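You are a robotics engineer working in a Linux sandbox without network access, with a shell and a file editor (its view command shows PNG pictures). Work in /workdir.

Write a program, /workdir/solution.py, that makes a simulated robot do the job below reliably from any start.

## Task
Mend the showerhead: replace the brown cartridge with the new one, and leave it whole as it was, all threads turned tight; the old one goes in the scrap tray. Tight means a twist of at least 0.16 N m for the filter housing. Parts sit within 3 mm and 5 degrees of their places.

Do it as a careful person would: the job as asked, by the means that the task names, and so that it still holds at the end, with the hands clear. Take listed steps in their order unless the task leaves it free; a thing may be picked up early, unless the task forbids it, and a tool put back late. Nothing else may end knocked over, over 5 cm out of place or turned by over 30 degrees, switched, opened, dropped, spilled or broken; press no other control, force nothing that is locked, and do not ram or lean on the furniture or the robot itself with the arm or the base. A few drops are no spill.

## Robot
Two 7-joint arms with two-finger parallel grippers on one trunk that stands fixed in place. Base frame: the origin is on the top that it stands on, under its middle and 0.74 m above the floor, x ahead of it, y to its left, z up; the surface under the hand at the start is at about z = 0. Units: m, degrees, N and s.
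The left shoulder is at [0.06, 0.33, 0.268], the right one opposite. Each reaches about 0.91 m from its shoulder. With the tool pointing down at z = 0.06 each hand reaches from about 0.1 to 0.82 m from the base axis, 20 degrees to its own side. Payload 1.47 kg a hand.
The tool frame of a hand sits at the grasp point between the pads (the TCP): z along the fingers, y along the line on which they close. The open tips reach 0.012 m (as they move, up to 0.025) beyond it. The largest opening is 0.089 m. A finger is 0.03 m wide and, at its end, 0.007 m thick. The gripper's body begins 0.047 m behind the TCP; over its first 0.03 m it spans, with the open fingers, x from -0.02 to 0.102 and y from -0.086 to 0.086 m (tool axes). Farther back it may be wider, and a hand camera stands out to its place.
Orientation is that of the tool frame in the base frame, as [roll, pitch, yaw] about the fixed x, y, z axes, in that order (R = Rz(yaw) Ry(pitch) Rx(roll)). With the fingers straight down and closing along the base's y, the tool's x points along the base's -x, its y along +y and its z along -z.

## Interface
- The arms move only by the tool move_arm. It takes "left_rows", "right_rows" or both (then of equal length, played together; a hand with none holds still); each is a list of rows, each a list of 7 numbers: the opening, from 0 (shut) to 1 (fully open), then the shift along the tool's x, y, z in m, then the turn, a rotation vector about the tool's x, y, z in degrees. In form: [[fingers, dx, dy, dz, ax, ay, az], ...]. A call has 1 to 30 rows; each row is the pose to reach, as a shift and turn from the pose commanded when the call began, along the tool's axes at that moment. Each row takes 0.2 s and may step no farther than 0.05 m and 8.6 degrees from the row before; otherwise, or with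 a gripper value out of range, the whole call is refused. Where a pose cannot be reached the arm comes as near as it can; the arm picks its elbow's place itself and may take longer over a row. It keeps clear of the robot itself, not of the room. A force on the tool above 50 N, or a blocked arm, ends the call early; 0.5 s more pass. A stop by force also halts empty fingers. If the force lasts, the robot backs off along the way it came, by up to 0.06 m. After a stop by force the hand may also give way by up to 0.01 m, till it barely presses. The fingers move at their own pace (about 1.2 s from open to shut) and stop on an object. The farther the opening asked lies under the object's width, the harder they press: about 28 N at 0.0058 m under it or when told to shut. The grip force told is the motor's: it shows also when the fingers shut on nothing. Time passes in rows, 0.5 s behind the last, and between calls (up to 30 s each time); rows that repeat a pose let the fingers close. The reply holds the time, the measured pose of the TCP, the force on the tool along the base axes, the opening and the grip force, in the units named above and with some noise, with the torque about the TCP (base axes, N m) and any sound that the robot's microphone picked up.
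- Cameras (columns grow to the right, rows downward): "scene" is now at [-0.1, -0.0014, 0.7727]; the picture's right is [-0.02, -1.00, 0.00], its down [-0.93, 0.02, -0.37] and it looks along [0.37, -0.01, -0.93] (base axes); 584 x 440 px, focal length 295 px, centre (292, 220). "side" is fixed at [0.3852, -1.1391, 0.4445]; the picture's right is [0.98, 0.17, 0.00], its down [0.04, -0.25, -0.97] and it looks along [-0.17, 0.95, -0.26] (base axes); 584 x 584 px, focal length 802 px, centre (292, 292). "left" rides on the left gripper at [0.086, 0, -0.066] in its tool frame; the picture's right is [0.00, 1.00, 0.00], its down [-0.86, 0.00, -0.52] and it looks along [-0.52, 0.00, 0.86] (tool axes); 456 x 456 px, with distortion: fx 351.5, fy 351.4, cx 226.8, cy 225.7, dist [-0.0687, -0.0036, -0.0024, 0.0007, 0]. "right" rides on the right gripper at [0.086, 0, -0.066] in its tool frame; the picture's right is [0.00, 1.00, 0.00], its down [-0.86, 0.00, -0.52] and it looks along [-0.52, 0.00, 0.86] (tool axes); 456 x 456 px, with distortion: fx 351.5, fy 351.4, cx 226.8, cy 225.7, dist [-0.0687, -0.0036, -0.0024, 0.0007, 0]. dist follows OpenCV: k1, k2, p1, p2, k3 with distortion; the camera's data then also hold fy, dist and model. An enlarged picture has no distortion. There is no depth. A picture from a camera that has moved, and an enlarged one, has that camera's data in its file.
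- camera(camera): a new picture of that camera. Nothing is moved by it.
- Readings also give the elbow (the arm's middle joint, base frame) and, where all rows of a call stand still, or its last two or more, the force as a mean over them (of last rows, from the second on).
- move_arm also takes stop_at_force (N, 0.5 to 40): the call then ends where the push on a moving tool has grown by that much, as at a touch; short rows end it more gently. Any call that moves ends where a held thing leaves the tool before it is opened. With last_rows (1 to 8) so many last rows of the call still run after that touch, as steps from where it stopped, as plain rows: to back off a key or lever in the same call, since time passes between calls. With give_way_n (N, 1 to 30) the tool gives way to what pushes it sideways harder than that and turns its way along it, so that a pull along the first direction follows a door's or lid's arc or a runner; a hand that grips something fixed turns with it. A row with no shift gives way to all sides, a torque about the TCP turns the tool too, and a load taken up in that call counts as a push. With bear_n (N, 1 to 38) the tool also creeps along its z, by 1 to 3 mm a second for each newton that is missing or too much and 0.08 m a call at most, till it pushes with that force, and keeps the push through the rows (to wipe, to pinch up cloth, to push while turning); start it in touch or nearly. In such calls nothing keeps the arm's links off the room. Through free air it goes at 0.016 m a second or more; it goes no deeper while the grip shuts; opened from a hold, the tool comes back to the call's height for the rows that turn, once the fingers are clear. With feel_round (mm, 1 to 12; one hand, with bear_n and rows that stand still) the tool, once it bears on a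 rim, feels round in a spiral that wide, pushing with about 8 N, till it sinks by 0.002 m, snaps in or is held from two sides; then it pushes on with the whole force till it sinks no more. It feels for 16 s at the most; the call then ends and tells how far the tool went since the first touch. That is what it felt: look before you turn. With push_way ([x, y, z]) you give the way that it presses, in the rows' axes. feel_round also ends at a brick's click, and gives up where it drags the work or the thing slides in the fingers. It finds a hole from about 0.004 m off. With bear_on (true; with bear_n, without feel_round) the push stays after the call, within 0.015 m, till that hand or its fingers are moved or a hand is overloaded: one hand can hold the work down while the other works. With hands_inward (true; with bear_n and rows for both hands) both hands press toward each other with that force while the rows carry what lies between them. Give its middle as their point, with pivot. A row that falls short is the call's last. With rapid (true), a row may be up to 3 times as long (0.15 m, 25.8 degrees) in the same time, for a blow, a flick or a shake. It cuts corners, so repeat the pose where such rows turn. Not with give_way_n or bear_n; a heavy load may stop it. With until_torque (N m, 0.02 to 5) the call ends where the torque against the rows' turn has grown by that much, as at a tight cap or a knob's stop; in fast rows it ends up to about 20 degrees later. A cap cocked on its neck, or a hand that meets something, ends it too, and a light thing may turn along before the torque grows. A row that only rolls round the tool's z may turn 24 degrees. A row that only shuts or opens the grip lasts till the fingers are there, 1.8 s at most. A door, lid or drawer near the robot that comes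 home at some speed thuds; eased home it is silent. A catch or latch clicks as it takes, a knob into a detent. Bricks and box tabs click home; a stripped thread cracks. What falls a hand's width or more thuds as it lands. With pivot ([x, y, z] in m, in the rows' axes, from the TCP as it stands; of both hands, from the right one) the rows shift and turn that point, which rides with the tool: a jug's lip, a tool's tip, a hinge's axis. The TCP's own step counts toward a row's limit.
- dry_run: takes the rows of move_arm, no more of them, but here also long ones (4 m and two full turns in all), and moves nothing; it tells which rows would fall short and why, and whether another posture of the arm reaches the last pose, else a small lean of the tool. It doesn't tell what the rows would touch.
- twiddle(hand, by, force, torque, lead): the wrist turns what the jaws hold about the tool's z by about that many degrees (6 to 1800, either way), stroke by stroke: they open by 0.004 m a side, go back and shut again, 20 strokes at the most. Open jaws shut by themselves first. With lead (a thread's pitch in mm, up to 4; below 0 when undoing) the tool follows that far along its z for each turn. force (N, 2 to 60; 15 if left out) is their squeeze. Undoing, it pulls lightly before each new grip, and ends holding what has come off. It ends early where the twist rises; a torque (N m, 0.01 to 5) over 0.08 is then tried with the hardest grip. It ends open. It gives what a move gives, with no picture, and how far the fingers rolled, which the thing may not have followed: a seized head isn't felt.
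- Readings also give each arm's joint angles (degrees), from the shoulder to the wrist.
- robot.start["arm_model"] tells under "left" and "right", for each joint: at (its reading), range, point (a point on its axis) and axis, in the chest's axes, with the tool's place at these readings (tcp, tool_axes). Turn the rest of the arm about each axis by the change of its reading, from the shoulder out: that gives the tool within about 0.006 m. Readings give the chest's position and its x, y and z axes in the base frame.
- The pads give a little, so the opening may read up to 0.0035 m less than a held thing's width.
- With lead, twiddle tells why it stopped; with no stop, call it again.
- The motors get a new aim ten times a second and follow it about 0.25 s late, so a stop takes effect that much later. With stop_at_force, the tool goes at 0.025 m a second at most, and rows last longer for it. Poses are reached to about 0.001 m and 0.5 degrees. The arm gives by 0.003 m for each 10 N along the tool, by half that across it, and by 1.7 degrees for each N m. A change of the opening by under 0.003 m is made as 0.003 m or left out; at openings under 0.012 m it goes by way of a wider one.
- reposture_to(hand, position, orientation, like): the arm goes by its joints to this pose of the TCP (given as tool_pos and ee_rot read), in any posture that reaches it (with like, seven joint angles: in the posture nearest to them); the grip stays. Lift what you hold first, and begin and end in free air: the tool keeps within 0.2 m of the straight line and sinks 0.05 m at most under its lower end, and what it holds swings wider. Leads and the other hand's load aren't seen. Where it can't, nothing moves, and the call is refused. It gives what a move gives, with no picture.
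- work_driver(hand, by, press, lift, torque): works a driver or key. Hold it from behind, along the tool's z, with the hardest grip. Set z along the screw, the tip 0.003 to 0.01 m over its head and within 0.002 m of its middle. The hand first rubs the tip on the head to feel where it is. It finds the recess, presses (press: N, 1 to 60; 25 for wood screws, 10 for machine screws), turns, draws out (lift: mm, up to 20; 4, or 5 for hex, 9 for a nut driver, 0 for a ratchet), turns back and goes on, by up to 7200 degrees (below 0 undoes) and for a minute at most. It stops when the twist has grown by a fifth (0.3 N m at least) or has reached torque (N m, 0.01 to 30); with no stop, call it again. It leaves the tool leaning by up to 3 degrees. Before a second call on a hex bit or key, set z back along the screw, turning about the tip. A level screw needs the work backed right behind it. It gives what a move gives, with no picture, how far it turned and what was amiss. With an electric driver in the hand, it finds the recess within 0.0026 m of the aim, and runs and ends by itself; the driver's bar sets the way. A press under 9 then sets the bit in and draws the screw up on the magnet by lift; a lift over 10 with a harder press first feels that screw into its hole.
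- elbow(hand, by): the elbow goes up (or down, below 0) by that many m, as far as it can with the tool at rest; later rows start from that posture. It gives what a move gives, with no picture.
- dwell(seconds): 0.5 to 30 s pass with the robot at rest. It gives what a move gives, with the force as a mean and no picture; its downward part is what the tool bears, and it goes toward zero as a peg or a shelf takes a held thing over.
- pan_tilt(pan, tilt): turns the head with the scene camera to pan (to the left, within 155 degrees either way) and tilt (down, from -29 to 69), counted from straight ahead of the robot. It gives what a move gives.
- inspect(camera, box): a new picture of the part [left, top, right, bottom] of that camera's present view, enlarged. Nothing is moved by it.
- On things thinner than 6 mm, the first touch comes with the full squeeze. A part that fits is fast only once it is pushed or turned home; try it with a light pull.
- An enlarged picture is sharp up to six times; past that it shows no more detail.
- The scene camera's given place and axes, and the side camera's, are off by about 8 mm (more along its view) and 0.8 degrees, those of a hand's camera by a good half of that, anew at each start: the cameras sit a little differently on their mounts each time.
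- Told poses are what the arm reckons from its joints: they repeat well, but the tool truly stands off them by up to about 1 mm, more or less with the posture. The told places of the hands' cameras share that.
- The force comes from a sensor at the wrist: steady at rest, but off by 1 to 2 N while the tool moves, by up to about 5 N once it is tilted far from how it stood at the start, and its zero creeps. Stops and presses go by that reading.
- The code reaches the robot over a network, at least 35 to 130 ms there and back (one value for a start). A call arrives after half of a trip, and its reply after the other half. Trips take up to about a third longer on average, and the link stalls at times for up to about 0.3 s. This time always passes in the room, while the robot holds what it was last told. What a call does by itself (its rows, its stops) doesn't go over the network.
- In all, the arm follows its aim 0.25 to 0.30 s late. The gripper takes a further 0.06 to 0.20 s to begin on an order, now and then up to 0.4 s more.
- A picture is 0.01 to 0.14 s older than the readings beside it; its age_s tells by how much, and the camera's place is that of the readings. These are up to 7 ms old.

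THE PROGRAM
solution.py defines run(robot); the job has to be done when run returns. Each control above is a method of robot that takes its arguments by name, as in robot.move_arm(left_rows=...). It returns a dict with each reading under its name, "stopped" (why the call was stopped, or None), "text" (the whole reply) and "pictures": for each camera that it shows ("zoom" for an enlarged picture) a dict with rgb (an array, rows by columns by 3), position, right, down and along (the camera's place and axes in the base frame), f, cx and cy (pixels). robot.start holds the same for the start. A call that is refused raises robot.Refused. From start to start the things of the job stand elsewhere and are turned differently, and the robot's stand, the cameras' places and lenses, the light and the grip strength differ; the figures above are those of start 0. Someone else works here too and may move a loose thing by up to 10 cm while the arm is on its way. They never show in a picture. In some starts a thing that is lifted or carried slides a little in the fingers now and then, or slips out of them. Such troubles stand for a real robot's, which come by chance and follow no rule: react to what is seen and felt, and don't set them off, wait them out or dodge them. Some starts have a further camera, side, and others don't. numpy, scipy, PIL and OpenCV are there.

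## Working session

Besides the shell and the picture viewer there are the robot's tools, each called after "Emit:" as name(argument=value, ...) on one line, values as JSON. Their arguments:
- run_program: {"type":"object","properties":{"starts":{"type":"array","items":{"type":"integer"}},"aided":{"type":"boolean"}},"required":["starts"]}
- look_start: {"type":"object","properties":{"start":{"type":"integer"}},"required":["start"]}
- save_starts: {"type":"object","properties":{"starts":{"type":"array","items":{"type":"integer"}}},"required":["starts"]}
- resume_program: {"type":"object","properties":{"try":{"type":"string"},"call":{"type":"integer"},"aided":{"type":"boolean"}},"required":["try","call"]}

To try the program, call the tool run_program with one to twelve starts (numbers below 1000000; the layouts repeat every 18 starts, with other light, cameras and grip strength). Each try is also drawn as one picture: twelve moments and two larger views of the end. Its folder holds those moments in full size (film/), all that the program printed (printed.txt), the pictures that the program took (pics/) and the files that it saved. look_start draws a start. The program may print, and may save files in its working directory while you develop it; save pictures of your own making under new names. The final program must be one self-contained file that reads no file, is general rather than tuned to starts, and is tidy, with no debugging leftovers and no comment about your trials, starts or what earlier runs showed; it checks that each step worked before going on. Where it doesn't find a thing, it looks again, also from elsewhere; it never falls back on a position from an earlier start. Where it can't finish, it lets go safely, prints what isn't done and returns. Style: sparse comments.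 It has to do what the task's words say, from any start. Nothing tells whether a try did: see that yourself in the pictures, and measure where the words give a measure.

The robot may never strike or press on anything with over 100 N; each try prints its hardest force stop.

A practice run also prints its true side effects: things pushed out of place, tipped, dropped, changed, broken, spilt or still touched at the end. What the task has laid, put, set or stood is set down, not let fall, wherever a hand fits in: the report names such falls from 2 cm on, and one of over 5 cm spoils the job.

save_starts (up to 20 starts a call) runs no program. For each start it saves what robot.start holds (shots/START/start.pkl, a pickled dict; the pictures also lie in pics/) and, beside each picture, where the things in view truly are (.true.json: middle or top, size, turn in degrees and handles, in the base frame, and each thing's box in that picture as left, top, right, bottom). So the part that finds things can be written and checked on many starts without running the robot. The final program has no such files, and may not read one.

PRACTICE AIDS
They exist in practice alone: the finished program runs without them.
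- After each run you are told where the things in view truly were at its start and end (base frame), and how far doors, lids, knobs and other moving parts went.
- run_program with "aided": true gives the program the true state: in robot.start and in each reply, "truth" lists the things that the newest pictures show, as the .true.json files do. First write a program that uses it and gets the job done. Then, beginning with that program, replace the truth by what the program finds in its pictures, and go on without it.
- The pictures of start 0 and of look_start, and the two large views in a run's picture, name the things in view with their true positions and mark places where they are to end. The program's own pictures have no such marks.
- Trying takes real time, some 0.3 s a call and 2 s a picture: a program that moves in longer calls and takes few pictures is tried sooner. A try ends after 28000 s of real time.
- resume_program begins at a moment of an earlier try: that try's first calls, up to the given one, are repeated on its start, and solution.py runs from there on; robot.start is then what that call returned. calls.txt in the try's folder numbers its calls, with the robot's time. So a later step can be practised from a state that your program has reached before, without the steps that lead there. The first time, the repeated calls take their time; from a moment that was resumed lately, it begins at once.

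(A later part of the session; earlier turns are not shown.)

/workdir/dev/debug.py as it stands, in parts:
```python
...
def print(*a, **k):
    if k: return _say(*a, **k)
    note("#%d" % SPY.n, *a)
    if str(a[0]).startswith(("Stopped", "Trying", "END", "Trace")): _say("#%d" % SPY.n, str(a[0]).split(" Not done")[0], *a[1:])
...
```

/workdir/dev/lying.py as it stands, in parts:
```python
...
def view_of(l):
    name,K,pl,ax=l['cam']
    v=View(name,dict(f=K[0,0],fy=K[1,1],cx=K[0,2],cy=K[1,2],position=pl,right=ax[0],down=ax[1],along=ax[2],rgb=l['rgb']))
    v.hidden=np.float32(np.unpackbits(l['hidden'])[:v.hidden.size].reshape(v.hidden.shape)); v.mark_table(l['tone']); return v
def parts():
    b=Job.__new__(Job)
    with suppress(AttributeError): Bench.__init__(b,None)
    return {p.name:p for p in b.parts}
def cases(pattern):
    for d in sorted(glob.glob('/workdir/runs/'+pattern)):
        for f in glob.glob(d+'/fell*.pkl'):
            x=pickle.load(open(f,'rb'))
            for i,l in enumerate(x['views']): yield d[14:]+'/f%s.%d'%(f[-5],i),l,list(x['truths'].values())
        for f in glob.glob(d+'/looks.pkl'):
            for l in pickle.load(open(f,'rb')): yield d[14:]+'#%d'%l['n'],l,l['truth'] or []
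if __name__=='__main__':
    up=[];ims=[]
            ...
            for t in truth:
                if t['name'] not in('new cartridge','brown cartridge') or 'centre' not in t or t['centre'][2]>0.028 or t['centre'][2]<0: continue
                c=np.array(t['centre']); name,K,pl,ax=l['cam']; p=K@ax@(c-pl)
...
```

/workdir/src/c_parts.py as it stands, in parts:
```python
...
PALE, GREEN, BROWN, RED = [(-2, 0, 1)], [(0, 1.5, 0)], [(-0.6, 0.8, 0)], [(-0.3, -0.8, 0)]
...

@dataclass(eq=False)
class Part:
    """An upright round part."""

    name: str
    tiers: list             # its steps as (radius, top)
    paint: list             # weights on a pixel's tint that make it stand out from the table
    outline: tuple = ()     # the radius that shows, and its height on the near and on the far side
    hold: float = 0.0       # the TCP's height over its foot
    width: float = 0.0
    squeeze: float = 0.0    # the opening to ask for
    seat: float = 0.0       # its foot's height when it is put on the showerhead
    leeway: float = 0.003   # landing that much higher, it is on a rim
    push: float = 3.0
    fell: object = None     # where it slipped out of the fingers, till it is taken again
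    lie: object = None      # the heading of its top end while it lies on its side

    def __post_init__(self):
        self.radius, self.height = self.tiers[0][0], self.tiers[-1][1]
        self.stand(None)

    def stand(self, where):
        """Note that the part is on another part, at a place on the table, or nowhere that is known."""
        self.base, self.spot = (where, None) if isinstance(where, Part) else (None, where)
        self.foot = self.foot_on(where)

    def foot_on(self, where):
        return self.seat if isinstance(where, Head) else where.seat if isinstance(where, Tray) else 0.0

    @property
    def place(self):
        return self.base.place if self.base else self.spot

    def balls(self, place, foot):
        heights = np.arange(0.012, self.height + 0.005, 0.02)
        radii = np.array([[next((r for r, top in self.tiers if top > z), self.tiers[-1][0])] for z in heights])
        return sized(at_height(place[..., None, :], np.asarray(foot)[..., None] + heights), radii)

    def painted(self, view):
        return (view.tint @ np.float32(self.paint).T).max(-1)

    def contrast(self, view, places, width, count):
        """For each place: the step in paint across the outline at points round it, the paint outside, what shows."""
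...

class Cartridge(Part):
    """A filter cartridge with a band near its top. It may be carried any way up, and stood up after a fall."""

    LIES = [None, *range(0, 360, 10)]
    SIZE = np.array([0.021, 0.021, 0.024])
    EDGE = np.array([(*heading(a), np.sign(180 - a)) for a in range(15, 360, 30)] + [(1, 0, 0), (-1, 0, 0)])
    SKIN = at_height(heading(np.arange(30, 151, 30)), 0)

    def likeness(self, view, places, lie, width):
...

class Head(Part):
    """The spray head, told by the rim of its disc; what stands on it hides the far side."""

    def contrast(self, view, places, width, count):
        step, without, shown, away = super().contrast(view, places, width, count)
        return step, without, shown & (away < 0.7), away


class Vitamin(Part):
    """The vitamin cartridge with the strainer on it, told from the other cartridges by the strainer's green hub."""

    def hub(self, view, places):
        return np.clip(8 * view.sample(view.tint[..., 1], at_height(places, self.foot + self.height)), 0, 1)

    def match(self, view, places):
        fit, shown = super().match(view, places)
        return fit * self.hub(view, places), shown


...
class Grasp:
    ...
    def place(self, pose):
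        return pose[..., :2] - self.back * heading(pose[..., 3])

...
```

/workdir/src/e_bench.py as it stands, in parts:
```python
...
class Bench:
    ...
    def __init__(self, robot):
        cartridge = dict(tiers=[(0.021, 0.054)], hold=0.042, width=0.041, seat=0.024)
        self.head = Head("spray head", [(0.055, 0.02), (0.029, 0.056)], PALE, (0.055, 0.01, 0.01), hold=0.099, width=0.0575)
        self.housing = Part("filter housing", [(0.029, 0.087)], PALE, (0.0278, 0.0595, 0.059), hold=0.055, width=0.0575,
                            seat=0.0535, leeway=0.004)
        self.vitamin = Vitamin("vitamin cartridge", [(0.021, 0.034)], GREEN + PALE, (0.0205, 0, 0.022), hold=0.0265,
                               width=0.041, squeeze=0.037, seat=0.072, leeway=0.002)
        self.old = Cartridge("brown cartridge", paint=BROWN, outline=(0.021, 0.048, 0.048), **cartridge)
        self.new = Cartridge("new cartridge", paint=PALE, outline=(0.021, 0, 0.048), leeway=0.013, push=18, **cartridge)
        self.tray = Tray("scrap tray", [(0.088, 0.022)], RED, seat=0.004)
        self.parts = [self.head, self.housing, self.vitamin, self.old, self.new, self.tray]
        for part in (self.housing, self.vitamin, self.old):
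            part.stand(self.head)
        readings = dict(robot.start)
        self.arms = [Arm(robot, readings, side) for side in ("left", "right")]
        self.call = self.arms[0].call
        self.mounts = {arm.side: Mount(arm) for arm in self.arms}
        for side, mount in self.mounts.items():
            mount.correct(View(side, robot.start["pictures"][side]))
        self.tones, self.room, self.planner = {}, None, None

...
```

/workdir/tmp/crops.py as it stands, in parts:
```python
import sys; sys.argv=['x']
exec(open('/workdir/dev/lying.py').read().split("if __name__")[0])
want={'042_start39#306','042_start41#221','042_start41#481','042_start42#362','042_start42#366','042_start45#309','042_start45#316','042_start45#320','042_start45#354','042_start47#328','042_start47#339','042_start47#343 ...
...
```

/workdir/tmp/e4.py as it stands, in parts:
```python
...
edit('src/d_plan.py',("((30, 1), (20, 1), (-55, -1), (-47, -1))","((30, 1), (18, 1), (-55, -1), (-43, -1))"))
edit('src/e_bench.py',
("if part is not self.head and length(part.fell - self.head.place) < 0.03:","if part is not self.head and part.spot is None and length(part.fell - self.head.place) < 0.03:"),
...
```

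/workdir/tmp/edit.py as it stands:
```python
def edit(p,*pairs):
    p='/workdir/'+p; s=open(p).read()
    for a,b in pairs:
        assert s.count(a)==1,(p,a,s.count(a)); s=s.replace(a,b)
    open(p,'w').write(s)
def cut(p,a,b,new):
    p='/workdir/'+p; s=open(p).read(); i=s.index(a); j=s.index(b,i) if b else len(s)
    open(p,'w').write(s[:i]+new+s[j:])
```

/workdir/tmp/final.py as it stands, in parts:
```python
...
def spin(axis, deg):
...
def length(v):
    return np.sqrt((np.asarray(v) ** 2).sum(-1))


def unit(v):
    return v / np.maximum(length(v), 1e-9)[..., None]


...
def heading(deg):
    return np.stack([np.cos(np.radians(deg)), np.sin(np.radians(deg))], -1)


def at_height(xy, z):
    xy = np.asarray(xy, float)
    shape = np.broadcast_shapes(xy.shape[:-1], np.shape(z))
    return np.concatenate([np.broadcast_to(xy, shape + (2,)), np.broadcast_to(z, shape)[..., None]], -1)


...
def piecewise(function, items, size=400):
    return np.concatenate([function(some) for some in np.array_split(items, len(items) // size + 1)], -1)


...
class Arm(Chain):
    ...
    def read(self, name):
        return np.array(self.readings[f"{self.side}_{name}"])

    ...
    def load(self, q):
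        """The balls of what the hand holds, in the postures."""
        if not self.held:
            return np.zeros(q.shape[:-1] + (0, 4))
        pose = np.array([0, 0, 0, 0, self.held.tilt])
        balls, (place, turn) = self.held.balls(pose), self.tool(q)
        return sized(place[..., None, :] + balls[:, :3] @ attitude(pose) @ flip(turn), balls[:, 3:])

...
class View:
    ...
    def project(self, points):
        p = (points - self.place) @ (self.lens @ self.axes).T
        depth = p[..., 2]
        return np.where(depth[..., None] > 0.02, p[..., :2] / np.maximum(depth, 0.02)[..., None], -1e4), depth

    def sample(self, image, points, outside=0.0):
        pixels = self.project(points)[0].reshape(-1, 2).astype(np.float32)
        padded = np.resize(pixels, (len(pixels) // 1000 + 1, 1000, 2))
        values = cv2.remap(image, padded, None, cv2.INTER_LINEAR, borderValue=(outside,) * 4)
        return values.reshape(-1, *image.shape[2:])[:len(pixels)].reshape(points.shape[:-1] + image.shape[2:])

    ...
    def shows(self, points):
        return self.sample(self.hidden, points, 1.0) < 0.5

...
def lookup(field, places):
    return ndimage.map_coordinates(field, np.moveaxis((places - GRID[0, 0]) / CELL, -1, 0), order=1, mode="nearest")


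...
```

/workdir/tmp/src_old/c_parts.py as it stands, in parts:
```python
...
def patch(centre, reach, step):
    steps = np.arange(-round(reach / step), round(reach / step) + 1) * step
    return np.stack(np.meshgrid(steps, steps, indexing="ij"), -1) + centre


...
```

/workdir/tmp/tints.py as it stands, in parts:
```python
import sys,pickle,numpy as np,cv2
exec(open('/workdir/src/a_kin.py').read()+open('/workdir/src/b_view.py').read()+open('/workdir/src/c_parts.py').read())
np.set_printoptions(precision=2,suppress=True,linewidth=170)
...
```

View /workdir/tmp/v.png

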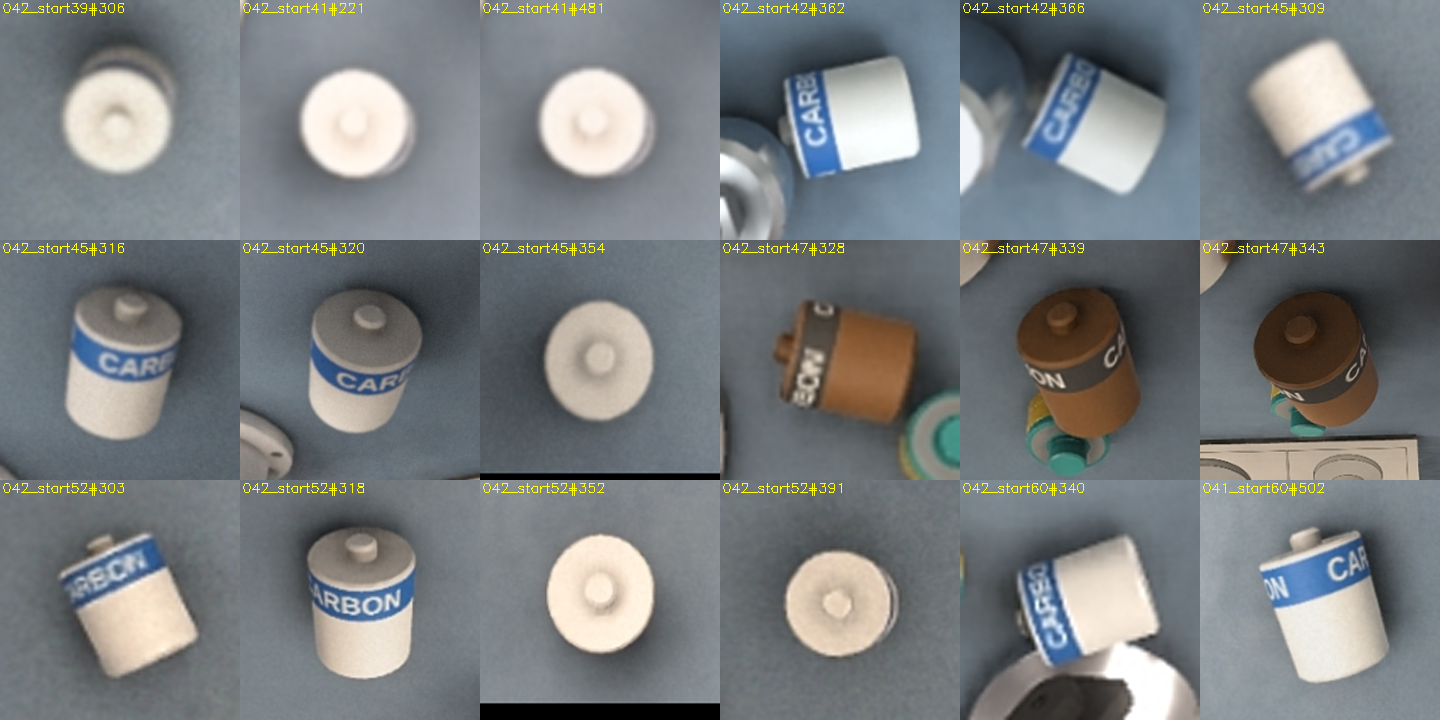

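```bash
cd /workdir && cp -r src bak/src_042 && cat > tmp/e.py <<'EOF'
exec(open('/workdir/tmp/edit.py').read())
cut('src/c_parts.py','class Cartridge(Part):','class Head(Part):','''@dataclass(eq=False)
class Cartridge(Part):
    """A filter cartridge with a band near its top. It may be carried any way up, and stood up after a fall."""

    blues: tuple = ()       # the range of blueness of its body and of its band

    LIES = [None, *range(0, 360, 10)]
    FACE = patch([0, 0], 0.016, 0.008)[length(patch([0, 0], 2, 1)) < 2.5]
    SIDE = at_height(0.021 * heading(np.arange(0, 360, 30))[:, None], np.arange(-0.021, 0.024, 0.006)).reshape(-1, 3)
    SKIN = np.concatenate([SIDE, at_height(FACE, 0.024), at_height(FACE, -0.024)])
    NORMALS = unit(SKIN * np.where(abs(SKIN[:, 2:]) < 0.023, [1, 1, 0], [0, 0, 1]))
    ZONES = np.eye(2)[np.int32(abs(SKIN[:, 2] - 0.013) < 0.006)]

    def likeness(self, view, places, lie):
        """For body and band: the area that shows in its colour less that which shows the table, and all that shows."""
        turn = np.eye(3) if lie is None else spin(2, lie) @ spin(1, 90)
        points = at_height(places, 0.024 if lie is None else self.radius)[:, None] + self.SKIN @ turn.T
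        rays, (least, most) = view.place - points, (self.ZONES @ self.blues).T
        area = np.maximum((rays * (self.NORMALS @ turn.T)).sum(-1), 0) / length(rays) ** 3 * view.shows(points)
        blue = view.sample(view.tint[..., 0], points)
        return (area * (((blue > least) & (blue < most)) - view.sample(view.table, points))) @ self.ZONES, area @ self.ZONES

    def match(self, view, places):
        fit, shown = super().match(view, places)
        likely = view.sample(self.painted(view), at_height(places, 0.03)) > 0.2
        for lie in self.LIES[1::3] if self.fell is not None and likely.any() else ():
            right, area = self.likeness(view, places[likely], lie)
            fit[likely] = np.maximum(fit[likely], np.clip([1.2, 2] * right / (area + 1), 0, 1).prod(-1))
        return fit, shown

    def measure(self, view, place):
        if self.fell is not None:
            places = patch(place, 0.012, 0.001).reshape(-1, 2)
            fits = np.array([self.likeness(view, places, lie)[0].sum(-1) for lie in self.LIES])
            self.lie = self.LIES[fits.max(1).argmax()]
            if self.lie is not None:
                return places[fits.max(0).argmax()]
        return super().measure(view, place)


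''')
edit('src/e_bench.py',('''paint=BROWN, outline=(0.021, 0.048, 0.048), **cartridge)''','''paint=BROWN, outline=(0.021, 0.048, 0.048), blues=((-2, -0.42), (-0.42, -0.12)), **cartridge)'''),
 ('''leeway=0.013, push=18, **cartridge)''','''blues=((-0.42, -0.09), (0.08, 2)), leeway=0.013, push=18, **cartridge)'''))
EOF
python tmp/e.py; time python dev/lying.py '042*' 039_start60 041_start60 '037_start4*' 2>&1 | tail -70
```

```text
LYING 042_start42#362 new z0.35 slope 6 fit 1.00 lie 130 err [ 1.7 -2.3]
LYING 042_start42#366 new z0.41 slope 24 fit 0.94 lie 130 err [ 4.7 -0.3]
LYING 042_start45#309 new z0.46 slope 7 fit 0.92 lie 320 err [-0.3  0.7]
LYING 042_start45#316 new z0.23 slope 35 fit 0.98 lie 320 err [-0.3 -0.3]
LYING 042_start45#320 new z0.12 slope 51 fit 0.72 lie 310 err [0.7 0.7]
LYING 042_start47#328 bro z0.52 slope 11 fit 1.00 lie 170 err [0.7 1.7]
LYING 042_start47#332 bro z0.52 slope 13 fit 1.00 lie 170 err [1.7 0.7]
LYING 042_start47#339 bro z0.21 slope 45 fit 0.90 lie 170 err [ 0.7 -1.3]
LYING 042_start47#343 bro z0.09 slope 62 fit 0.98 lie 170 err [ 1.7 -1.3]
LYING 042_start52#303 new z0.50 slope 6 fit 0.99 lie 290 err [-4.3 -2.3]
LYING 042_start52#318 new z0.22 slope 36 fit 1.00 lie 300 err [-0.3 -0.3]
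LYING 042_start52#322 new z0.11 slope 53 fit 0.77 lie 300 err [-0.3  1.7]
LYING 042_start60#340 new z0.46 slope 27 fit 1.00 lie 60 err [-4.3  5.7]
LYING 039_start60/f0.0 new z0.49 slope 14 fit 0.91 lie 100 err [ 0.7 -2.3]
LYING 039_start60/f0.1 new z0.51 slope 9 fit 1.00 lie 100 err [ 0.7 -2.3]
LYING 039_start60/f0.2 new z0.47 slope 28 fit 0.98 lie 110 err [-1.3 -2.3]
LYING 039_start60/f0.3 new z0.48 slope 21 fit 0.90 lie 110 err [-0.3 -0.3]
LYING 039_start60/f0.4 new z0.48 slope 26 fit 0.85 lie 100 err [2.7 0.7]
LYING 041_start60#502 new z0.25 slope 9 fit 0.93 lie 110 err [ 1.7 -0.3]
LYING 041_start60#509 new z0.50 slope 6 fit 1.00 lie 110 err [ 3.7 -2.3]
LYING 041_start60#513 new z0.41 slope 19 fit 0.91 lie 110 err [ 2.7 -3.3]
LYING 041_start60#520 new z0.25 slope 45 fit 1.00 lie 120 err [ 2.7 -3.3]
upright slope 0 10 9 fit [ 96.8  99.4 100. ] err [1.8 2.6 3.7]
upright slope 10 20 18 fit [89.4 93.8 97.6] err [1.2 3.4 6.3]
upright slope 20 35 61 fit [84.6 91.4 99.3] err [1.1 1.9 7.5]
upright slope 35 90 50 fit [50.  77.8 98. ] err [1.5 3.1 5.5]
real	1m14.842s
user	1m7.562s
sys	0m7.422s
```

```bash
cd /workdir && cat > tmp/false.py <<'EOF'
import sys,time; sys.argv=['x']
exec(open('/workdir/dev/lying.py').read().split("if __name__")[0])
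P=parts(); out=[]; t0=time.time(); n=0
for pattern in ['042*','037*','035*']:
    for i,(tag,l,truth) in enumerate(cases(pattern)):
        if l['tone'] is None or l['cam'][2][2]<0.22 or not truth or i%2: continue
        v=view_of(l); n+=1
        places=patch(v.place[:2]+v.axes[2,:2]/-v.axes[2,2]*v.place[2],0.3,0.005).reshape(-1,2)
        for t in truth:
            if any(k in t['name'] for k in('cartridge','housing','spray','strainer')):
                places=places[length(places-(t.get('centre') or t['top'])[:2])>0.06]
        places=places[v.shows(at_height(places,0.02))]
        for name in('new cartridge','brown cartridge'):
            part=P[name]; part.stand(None); part.fell=1
            likely=v.sample(part.painted(v),at_height(places,0.03))>0.2; pl=places[likely]
            if not len(pl): continue
            def f(some):
                return np.max([np.clip([1.2,2]*r/(a+1),0,1).prod(-1) for r,a in (part.likeness(v,some,lie) for lie in part.LIES[1::3])],0)
            fit=piecewise(f,pl,2000); k=fit.argmax()
            if fit[k]>0.55:
                c=at_height(pl[k],0.02); (u,w),d=v.project(c); u,w=int(u),int(w); r=int(351*0.06/d)
                im=cv2.copyMakeBorder(l['rgb'][...,::-1].copy(),300,300,300,300,0)
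                im=cv2.resize(im[w+300-r:w+300+r,u+300-r:u+300+r],(160,160)); cv2.putText(im,'%s %.2f'%(name[:3],fit[k]),(2,12),0,0.45,(0,255,255),1); out.append((fit[k],im))
print(n,len(out),time.time()-t0)
ims=[im for _,im in sorted(out,key=lambda o:-o[0])][:40]
while len(ims)%8 or not ims: ims.append(np.zeros((160,160,3),np.uint8))
cv2.imwrite('/workdir/tmp/v.png',np.vstack([np.hstack(ims[i:i+8]) for i in range(0,len(ims),8)]))
EOF
python tmp/false.py
```

```text
298 106 170.13826751708984
```

View /workdir/tmp/v.png

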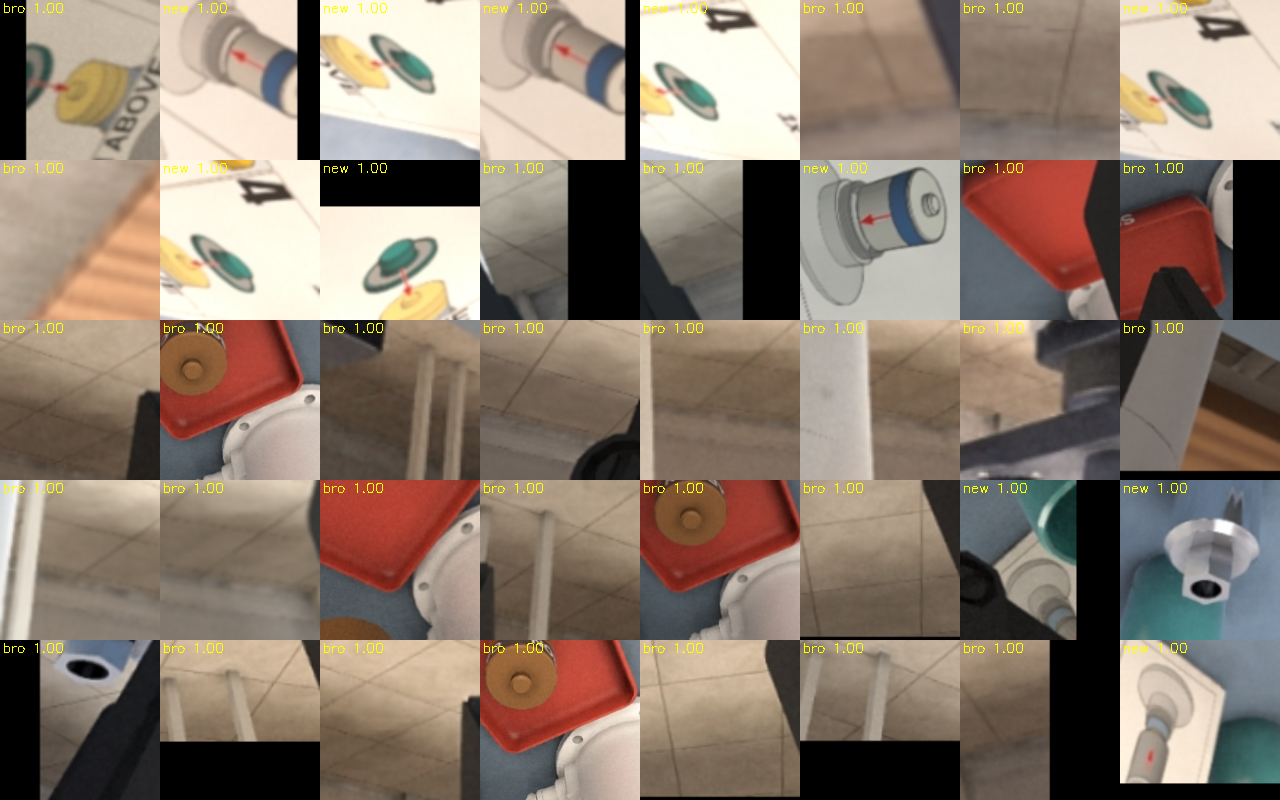

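```bash
cd /workdir && cat > tmp/e.py <<'EOF'
exec(open('/workdir/tmp/edit.py').read())
cut('src/c_parts.py','@dataclass(eq=False)\nclass Cartridge(Part):','class Head(Part):','''@dataclass(eq=False)
class Cartridge(Part):
    """A filter cartridge with a band near its top. It may be carried any way up, and stood up after a fall."""

    band: tuple = ()        # the least and the most blueness of its band

    LIES = [None, *range(0, 360, 10)]
    FACE = patch([0, 0], 0.016, 0.008)[length(patch([0, 0], 2, 1)) < 2.5]
    SIDE = at_height(0.021 * heading(np.arange(0, 360, 30))[:, None], np.arange(-0.021, 0.024, 0.006)).reshape(-1, 3)
    SKIN = np.concatenate([SIDE, at_height(FACE, 0.024), at_height(FACE, -0.024)])
    NORMALS = unit(SKIN * np.where(abs(SKIN[:, 2:]) < 0.023, [1, 1, 0], [0, 0, 1]))
    BANDED = abs(SKIN[:, 2] - 0.013) < 0.006

    def likeness(self, view, places, lie):
        """For body and band: the area that shows in its colour less that which shows the table, and all that shows."""
        turn = np.eye(3) if lie is None else spin(2, lie) @ spin(1, 90)
        points = at_height(places, 0.024 if lie is None else self.radius)[:, None] + self.SKIN @ turn.T
        rays, zones = view.place - points, np.column_stack([~self.BANDED, self.BANDED])
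        area = np.maximum((rays * (self.NORMALS @ turn.T)).sum(-1), 0) / length(rays) ** 3 * view.shows(points)
        body = np.clip(4 * view.sample(self.painted(view), points), 0, 1)
        band = np.digitize(view.sample(view.tint[..., 0], points), self.band) == 1
        return (area * (np.where(self.BANDED, band, body) - view.sample(view.table, points))) @ zones, area @ zones

    def match(self, view, places):
        fit, shown = super().match(view, places)
        if self.fell is not None:
            step, without, _, _ = self.contrast(view, places, 0.02, 12)
            likely = (step.mean(-1) > 0.05) & ((without < 0.25).mean(-1) > 0.6)
            for lie in self.LIES[1::3] if likely.any() else ():
                right, area = self.likeness(view, places[likely], lie)
                fit[likely] = np.maximum(fit[likely], np.clip([1.2, 2] * right / (area + 1), 0, 1).prod(-1))
        return fit, shown

    def measure(self, view, place):
        if self.fell is not None:
            places = patch(place, 0.012, 0.001).reshape(-1, 2)
            fits = np.array([self.likeness(view, places, lie)[0].sum(-1) for lie in self.LIES])
            self.lie = self.LIES[fits.max(1).argmax()]
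            if self.lie is not None:
                return places[fits.max(0).argmax()]
        return super().measure(view, place)


''')
edit('src/e_bench.py',('''blues=((-2, -0.42), (-0.42, -0.12))''','''band=(-0.42, -0.12)'''),('''blues=((-0.42, -0.09), (0.08, 2))''','band=(0.08, 2)'))
edit('tmp/false.py',('''            likely=v.sample(part.painted(v),at_height(places,0.03))>0.2; pl=places[likely]
''','''            step,without,_,_=part.contrast(v,places,0.02,12); likely=(step.mean(-1) > 0.05) & ((without < 0.25).mean(-1) > 0.6); pl=places[likely]
'''),("        places=places[v.shows(at_height(places,0.02))]\n","        places=places[v.shows(at_height(places,0.02))]\n        run=tag.split('#')[0].split('/')[0]\n        if run not in TOP: TOP[run]=np.float32(pickle.load(open('/workdir/runs/'+run+'/trail.pkl','rb'))[1]['top'])\n        places=places[lookup(TOP[run],places)>0.5]\n        if not len(places): continue\n"),("P=parts();","TOP={}; P=parts();"))
EOF
python tmp/e.py; (python dev/lying.py '042*' 039_start60 041_start60 2>&1 | tail -40) & (sleep 25; python tmp/false.py); wait
```

```text
LYING 042_start42#362 new z0.35 slope 6 fit 1.00 lie 130 err [ 2.7 -2.3]
LYING 042_start42#366 new z0.41 slope 24 fit 0.86 lie 130 err [ 2.7 -2.3]
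LYING 042_start45#309 new z0.46 slope 7 fit 0.92 lie 320 err [0.7 1.7]
LYING 042_start45#316 new z0.23 slope 35 fit 0.98 lie 320 err [-0.3  0.7]
LYING 042_start45#320 new z0.12 slope 51 fit 0.72 lie 310 err [-0.3  0.7]
LYING 042_start47#328 bro z0.52 slope 11 fit 1.00 lie 170 err [0.7 1.7]
LYING 042_start47#332 bro z0.52 slope 13 fit 1.00 lie 170 err [1.7 0.7]
LYING 042_start47#339 bro z0.21 slope 45 fit 1.00 lie 170 err [ 0.7 -1.3]
LYING 042_start47#343 bro z0.09 slope 62 fit 1.00 lie 170 err [ 0.7 -0.3]
LYING 042_start52#303 new z0.50 slope 6 fit 0.99 lie 290 err [-1.3  0.7]
LYING 042_start52#318 new z0.22 slope 36 fit 1.00 lie 300 err [-0.3 -2.3]
LYING 042_start52#322 new z0.11 slope 53 fit 0.83 lie 290 err [-2.3  1.7]
LYING 042_start60#340 new z0.46 slope 27 fit 1.00 lie 50 err [-6.3  7.7]
LYING 039_start60/f0.0 new z0.49 slope 14 fit 0.91 lie 100 err [-0.3 -3.3]
LYING 039_start60/f0.1 new z0.51 slope 9 fit 1.00 lie 100 err [-0.3 -1.3]
LYING 039_start60/f0.2 new z0.47 slope 28 fit 0.92 lie 110 err [-1.3 -1.3]
LYING 039_start60/f0.3 new z0.48 slope 21 fit 0.84 lie 100 err [0.7 0.7]
LYING 039_start60/f0.4 new z0.48 slope 26 fit 0.76 lie 100 err [-0.3 -0.3]
LYING 041_start60#502 new z0.25 slope 9 fit 0.91 lie 110 err [ 1.7 -0.3]
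LYING 041_start60#509 new z0.50 slope 6 fit 1.00 lie 110 err [ 3.7 -2.3]
LYING 041_start60#513 new z0.41 slope 19 fit 0.90 lie 110 err [ 2.7 -3.3]
LYING 041_start60#520 new z0.25 slope 45 fit 0.82 lie 110 err [ 1.7 -3.3]
upright slope 0 10 9 fit [ 96.8  99.4 100. ] err [1.8 2.6 3.7]
upright slope 10 20 17 fit [89.4 93.6 97.6] err [1.1 3.4 6.3]
upright slope 20 35 39 fit [86.6 91.8 99.3] err [1.3 2.2 7.5]
upright slope 35 90 36 fit [50.  65.7 97.6] err [1.4 3.2 5.5]Traceback (most recent call last):
  File "/workdir/tmp/false.py", line 14, in <module>
    if run not in TOP: TOP[run]=np.float32(pickle.load(open('/workdir/runs/'+run+'/trail.pkl','rb'))[1]['top'])
                                                       ~~~~^^^^^^^^^^^^^^^^^^^^^^^^^^^^^^^^^^^^^^^^
FileNotFoundError: [Errno 2] No such file or directory: '/workdir/runs/037_start37/trail.pkl'
```

View /workdir/tmp/v.png

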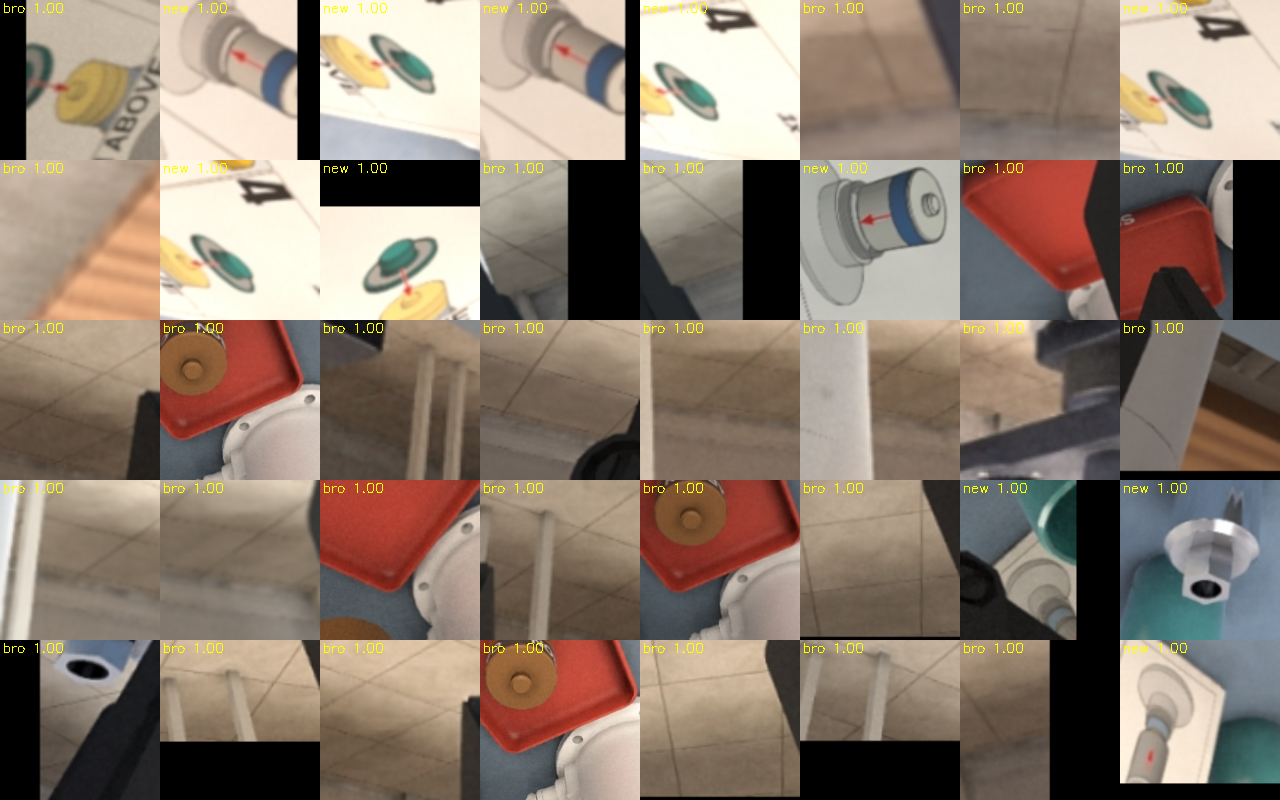

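```bash
cd /workdir && ls runs/*/trail.pkl | wc -l; sed -i "s/for pattern in \['042\*','037\*','035\*'\]/import os\nfor pattern in [d[14:-10] for d in sorted(glob.glob('\/workdir\/runs\/*\/trail.pkl'))]/; s/ or i%2//" tmp/false.py && python tmp/false.py
```

```text
24
394 395 243.7173297405243
```

View /workdir/tmp/v.png

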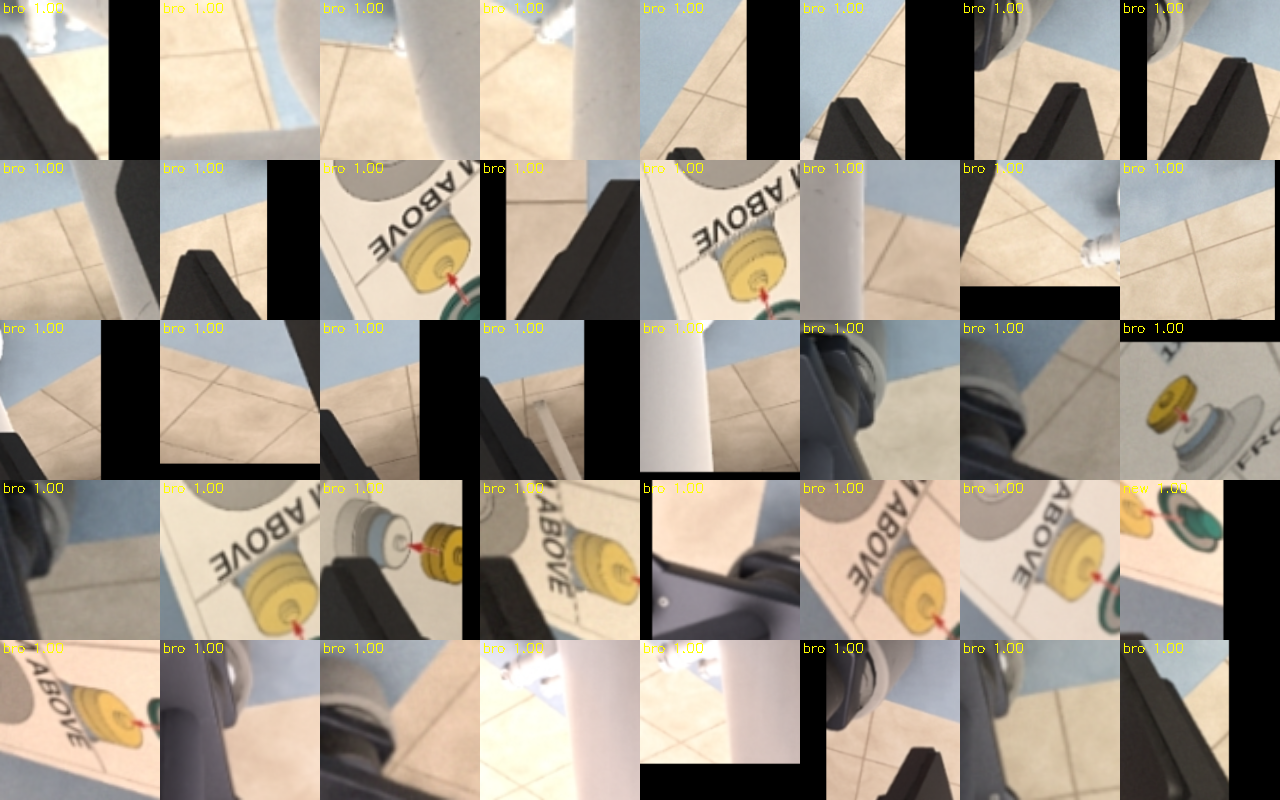

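```bash
cd /workdir && cat > tmp/e.py <<'EOF'
exec(open('/workdir/tmp/edit.py').read())
edit('src/c_parts.py',('''    band: tuple = ()        # the least and the most blueness of its band
''','''    band: tuple = ()        # like paint, for its band
'''),('''        body = np.clip(4 * view.sample(self.painted(view), points), 0, 1)
        band = np.digitize(view.sample(view.tint[..., 0], points), self.band) == 1
        return (area * (np.where(self.BANDED, band, body) - view.sample(view.table, points))) @ zones, area @ zones
''','''        paint = (view.sample(view.tint, points) * (zones @ [*self.paint, self.band])).sum(-1)
        return (area * (np.clip(4 * paint, 0, 1) - view.sample(view.table, points))) @ zones, area @ zones
'''),('''            step, without, _, _ = self.contrast(view, places, 0.02, 12)
            likely = (step.mean(-1) > 0.05) & ((without < 0.25).mean(-1) > 0.6)
''','''            step, without, around, _ = self.contrast(view, places, 0.02, 12)
            likely = (step.mean(-1) > 0.05) & ((without < 0.2).mean(-1, where=around) > 0.75) & (around.mean(-1) > 0.4)
'''))
edit('src/c_parts.py',('''likely = (step.mean(-1) > 0.05) & ((without < 0.2).mean(-1, where=around) > 0.75) & (around.mean(-1) > 0.4)''','''likely = (step.mean(-1) > 0.05) & (np.where(without < 0.2, 1, -2) * around).sum(-1).__gt__(3)'''.replace('(np.where(without < 0.2, 1, -2) * around).sum(-1).__gt__(3)','((np.where(without < 0.2, 1, -2) * around).sum(-1) > 3)')))
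edit('src/e_bench.py',('''band=(-0.42, -0.12)''','''band=(0, 0, -0.7)'''),('''band=(0.08, 2)''','band=(1.5, -1, 0)'))
edit('tmp/false.py',('''step,without,_,_=part.contrast(v,places,0.02,12); likely=(step.mean(-1) > 0.05) & ((without < 0.25).mean(-1) > 0.6)''','''step,without,around,_=part.contrast(v,places,0.02,12); likely=(step.mean(-1) > 0.05) & ((np.where(without < 0.2, 1, -2) * around).sum(-1) > 3)'''))
EOF
python tmp/e.py; (python dev/lying.py '042*' 039_start60 041_start60 2>&1 | tail -40) & (sleep 25; python tmp/false.py); wait
```

```text
LYING 042_start42#362 new z0.35 slope 6 fit 1.00 lie 130 err [ 2.7 -2.3]
LYING 042_start42#366 new z0.41 slope 24 fit 0.86 lie 130 err [ 2.7 -2.3]
LYING 042_start45#309 new z0.46 slope 7 fit 0.95 lie 320 err [0.7 1.7]
LYING 042_start45#316 new z0.23 slope 35 fit 0.98 lie 320 err [-0.3  0.7]
LYING 042_start45#320 new z0.12 slope 51 fit 0.72 lie 310 err [-0.3  0.7]
LYING 042_start47#328 bro z0.52 slope 11 fit 1.00 lie 170 err [2.7 0.7]
LYING 042_start47#332 bro z0.52 slope 13 fit 1.00 lie 170 err [3.7 0.7]
LYING 042_start47#339 bro z0.21 slope 45 fit 1.00 lie 170 err [ 1.7 -1.3]
LYING 042_start47#343 bro z0.09 slope 62 fit 1.00 lie 170 err [ 0.7 -0.3]
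LYING 042_start52#303 new z0.50 slope 6 fit 0.99 lie 300 err [-0.3 -0.3]
LYING 042_start52#318 new z0.22 slope 36 fit 1.00 lie 290 err [-2.3  1.7]
LYING 042_start52#322 new z0.11 slope 53 fit 0.83 lie 300 err [-0.3  0.7]
LYING 042_start60#340 new z0.46 slope 27 fit 1.00 lie 40 err [-1.3  3.7]
LYING 039_start60/f0.0 new z0.49 slope 14 fit 0.91 lie 100 err [ 0.7 -2.3]
LYING 039_start60/f0.1 new z0.51 slope 9 fit 1.00 lie 100 err [-0.3 -1.3]
LYING 039_start60/f0.2 new z0.47 slope 28 fit 0.92 lie 110 err [-1.3 -1.3]
LYING 039_start60/f0.3 new z0.48 slope 21 fit 0.84 lie 100 err [ 0.7 -1.3]
LYING 039_start60/f0.4 new z0.48 slope 26 fit 0.76 lie 100 err [-0.3 -0.3]
LYING 041_start60#502 new z0.25 slope 9 fit 0.95 lie 110 err [ 1.7 -0.3]
LYING 041_start60#509 new z0.50 slope 6 fit 1.00 lie 110 err [ 2.7 -1.3]
LYING 041_start60#513 new z0.41 slope 19 fit 0.90 lie 110 err [ 1.7 -3.3]
LYING 041_start60#520 new z0.25 slope 45 fit 0.82 lie 110 err [ 1.7 -3.3]
upright slope 0 10 9 fit [ 96.8  99.4 100. ] err [1.8 2.6 3.7]
upright slope 10 20 17 fit [89.4 93.6 97.6] err [1.1 3.4 6.3]
upright slope 20 35 39 fit [86.6 91.8 99.3] err [1.3 2.2 7.5]
upright slope 35 90 36 fit [50.  65.7 97.6] err [1.4 3.2 5.5]
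394 266 153.99156069755554
```

View /workdir/tmp/v.png

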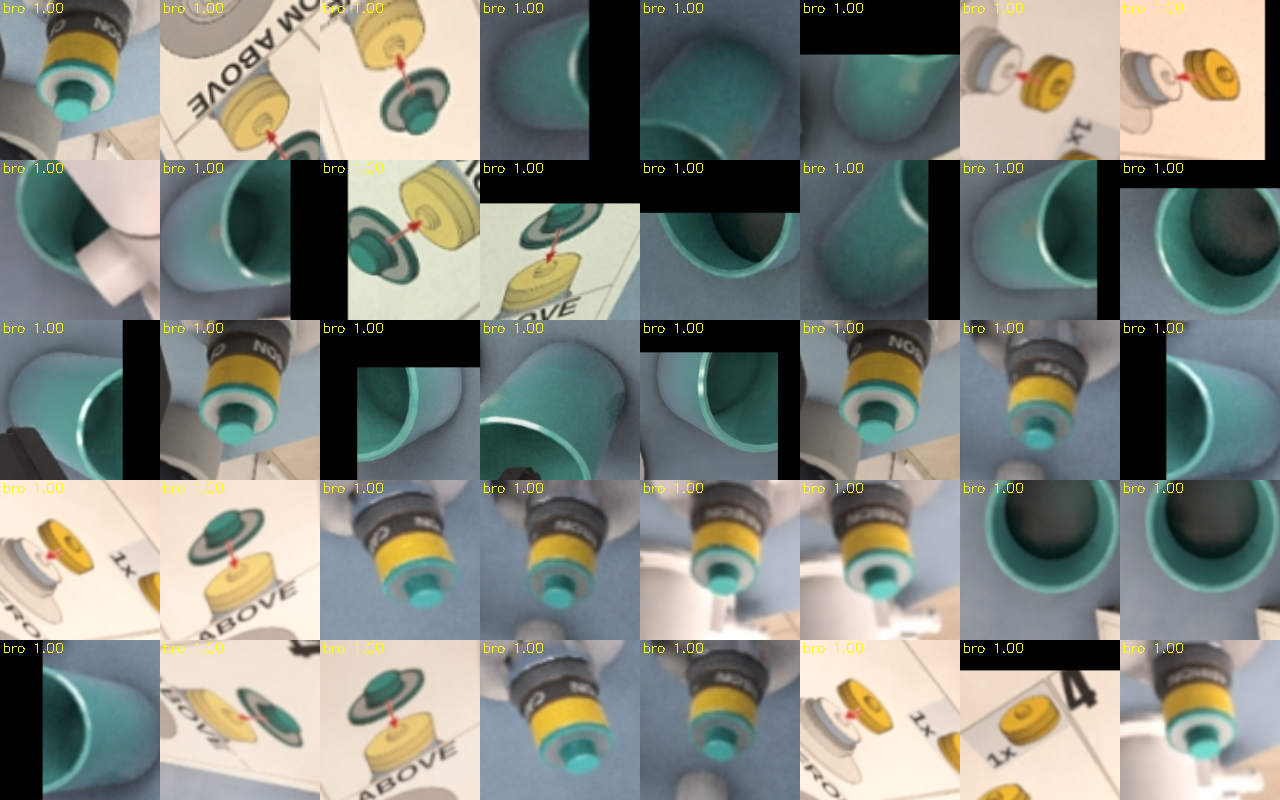

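```bash
cd /workdir && cat > tmp/e.py <<'EOF'
exec(open('/workdir/tmp/edit.py').read())
edit('src/c_parts.py',('''    band: tuple = ()        # like paint, for its band
''','''    blues: tuple = ()       # the range of blueness of its body and of its band
'''),('''        paint = (view.sample(view.tint, points) * (zones @ [*self.paint, self.band])).sum(-1)
        return (area * (np.clip(4 * paint, 0, 1) - view.sample(view.table, points))) @ zones, area @ zones
''','''        (least, most), (blue, green, _) = (zones @ self.blues).T, np.moveaxis(view.sample(view.tint, points), -1, 0)
        right = (blue > least) & (blue < most) & (abs(green) < 0.25)
        return (area * (right - view.sample(view.table, points))) @ zones, area @ zones
'''))
edit('src/e_bench.py',('''band=(0, 0, -0.7)''','''blues=((-2, -0.42), (-0.42, -0.12))'''),('''band=(1.5, -1, 0)''','blues=((-0.42, -0.09), (0.08, 2))'))
EOF
python tmp/e.py; (python dev/lying.py '042*' 039_start60 041_start60 2>&1 | tail -40) & (sleep 25; python tmp/false.py); wait
```

```text
LYING 042_start42#362 new z0.35 slope 6 fit 1.00 lie 130 err [ 1.7 -2.3]
LYING 042_start42#366 new z0.41 slope 24 fit 0.94 lie 130 err [ 4.7 -0.3]
LYING 042_start45#309 new z0.46 slope 7 fit 0.92 lie 320 err [-0.3  0.7]
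LYING 042_start45#316 new z0.23 slope 35 fit 0.98 lie 320 err [-0.3 -0.3]
LYING 042_start45#320 new z0.12 slope 51 fit 0.91 lie 310 err [0.7 0.7]
LYING 042_start47#328 bro z0.52 slope 11 fit 1.00 lie 170 err [0.7 1.7]
LYING 042_start47#332 bro z0.52 slope 13 fit 1.00 lie 170 err [1.7 0.7]
LYING 042_start47#339 bro z0.21 slope 45 fit 1.00 lie 170 err [ 0.7 -1.3]
LYING 042_start47#343 bro z0.09 slope 62 fit 0.98 lie 170 err [ 1.7 -1.3]
LYING 042_start52#303 new z0.50 slope 6 fit 0.99 lie 290 err [-4.3 -2.3]
LYING 042_start52#318 new z0.22 slope 36 fit 1.00 lie 300 err [-0.3 -0.3]
LYING 042_start52#322 new z0.11 slope 53 fit 1.00 lie 300 err [-0.3  1.7]
LYING 042_start60#340 new z0.46 slope 27 fit 1.00 lie 60 err [-4.3  5.7]
LYING 039_start60/f0.0 new z0.49 slope 14 fit 0.91 lie 100 err [ 0.7 -2.3]
LYING 039_start60/f0.1 new z0.51 slope 9 fit 1.00 lie 100 err [ 0.7 -2.3]
LYING 039_start60/f0.2 new z0.47 slope 28 fit 0.98 lie 110 err [-1.3 -2.3]
LYING 039_start60/f0.3 new z0.48 slope 21 fit 0.84 lie 110 err [-0.3 -0.3]
LYING 039_start60/f0.4 new z0.48 slope 26 fit 0.85 lie 100 err [2.7 0.7]
LYING 041_start60#502 new z0.25 slope 9 fit 0.92 lie 110 err [ 1.7 -0.3]
LYING 041_start60#509 new z0.50 slope 6 fit 1.00 lie 110 err [ 3.7 -2.3]
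LYING 041_start60#513 new z0.41 slope 19 fit 0.91 lie 110 err [ 2.7 -3.3]
LYING 041_start60#520 new z0.25 slope 45 fit 0.90 lie 120 err [ 2.7 -3.3]
upright slope 0 10 9 fit [ 96.8  99.4 100. ] err [1.8 2.6 3.7]
upright slope 10 20 17 fit [89.4 93.6 97.6] err [1.1 3.4 6.3]
upright slope 20 35 39 fit [86.6 91.8 99.3] err [1.3 2.2 7.5]
upright slope 35 90 36 fit [50.  70.2 97.6] err [1.4 3.2 5.5]
394 0 148.49225211143494
```

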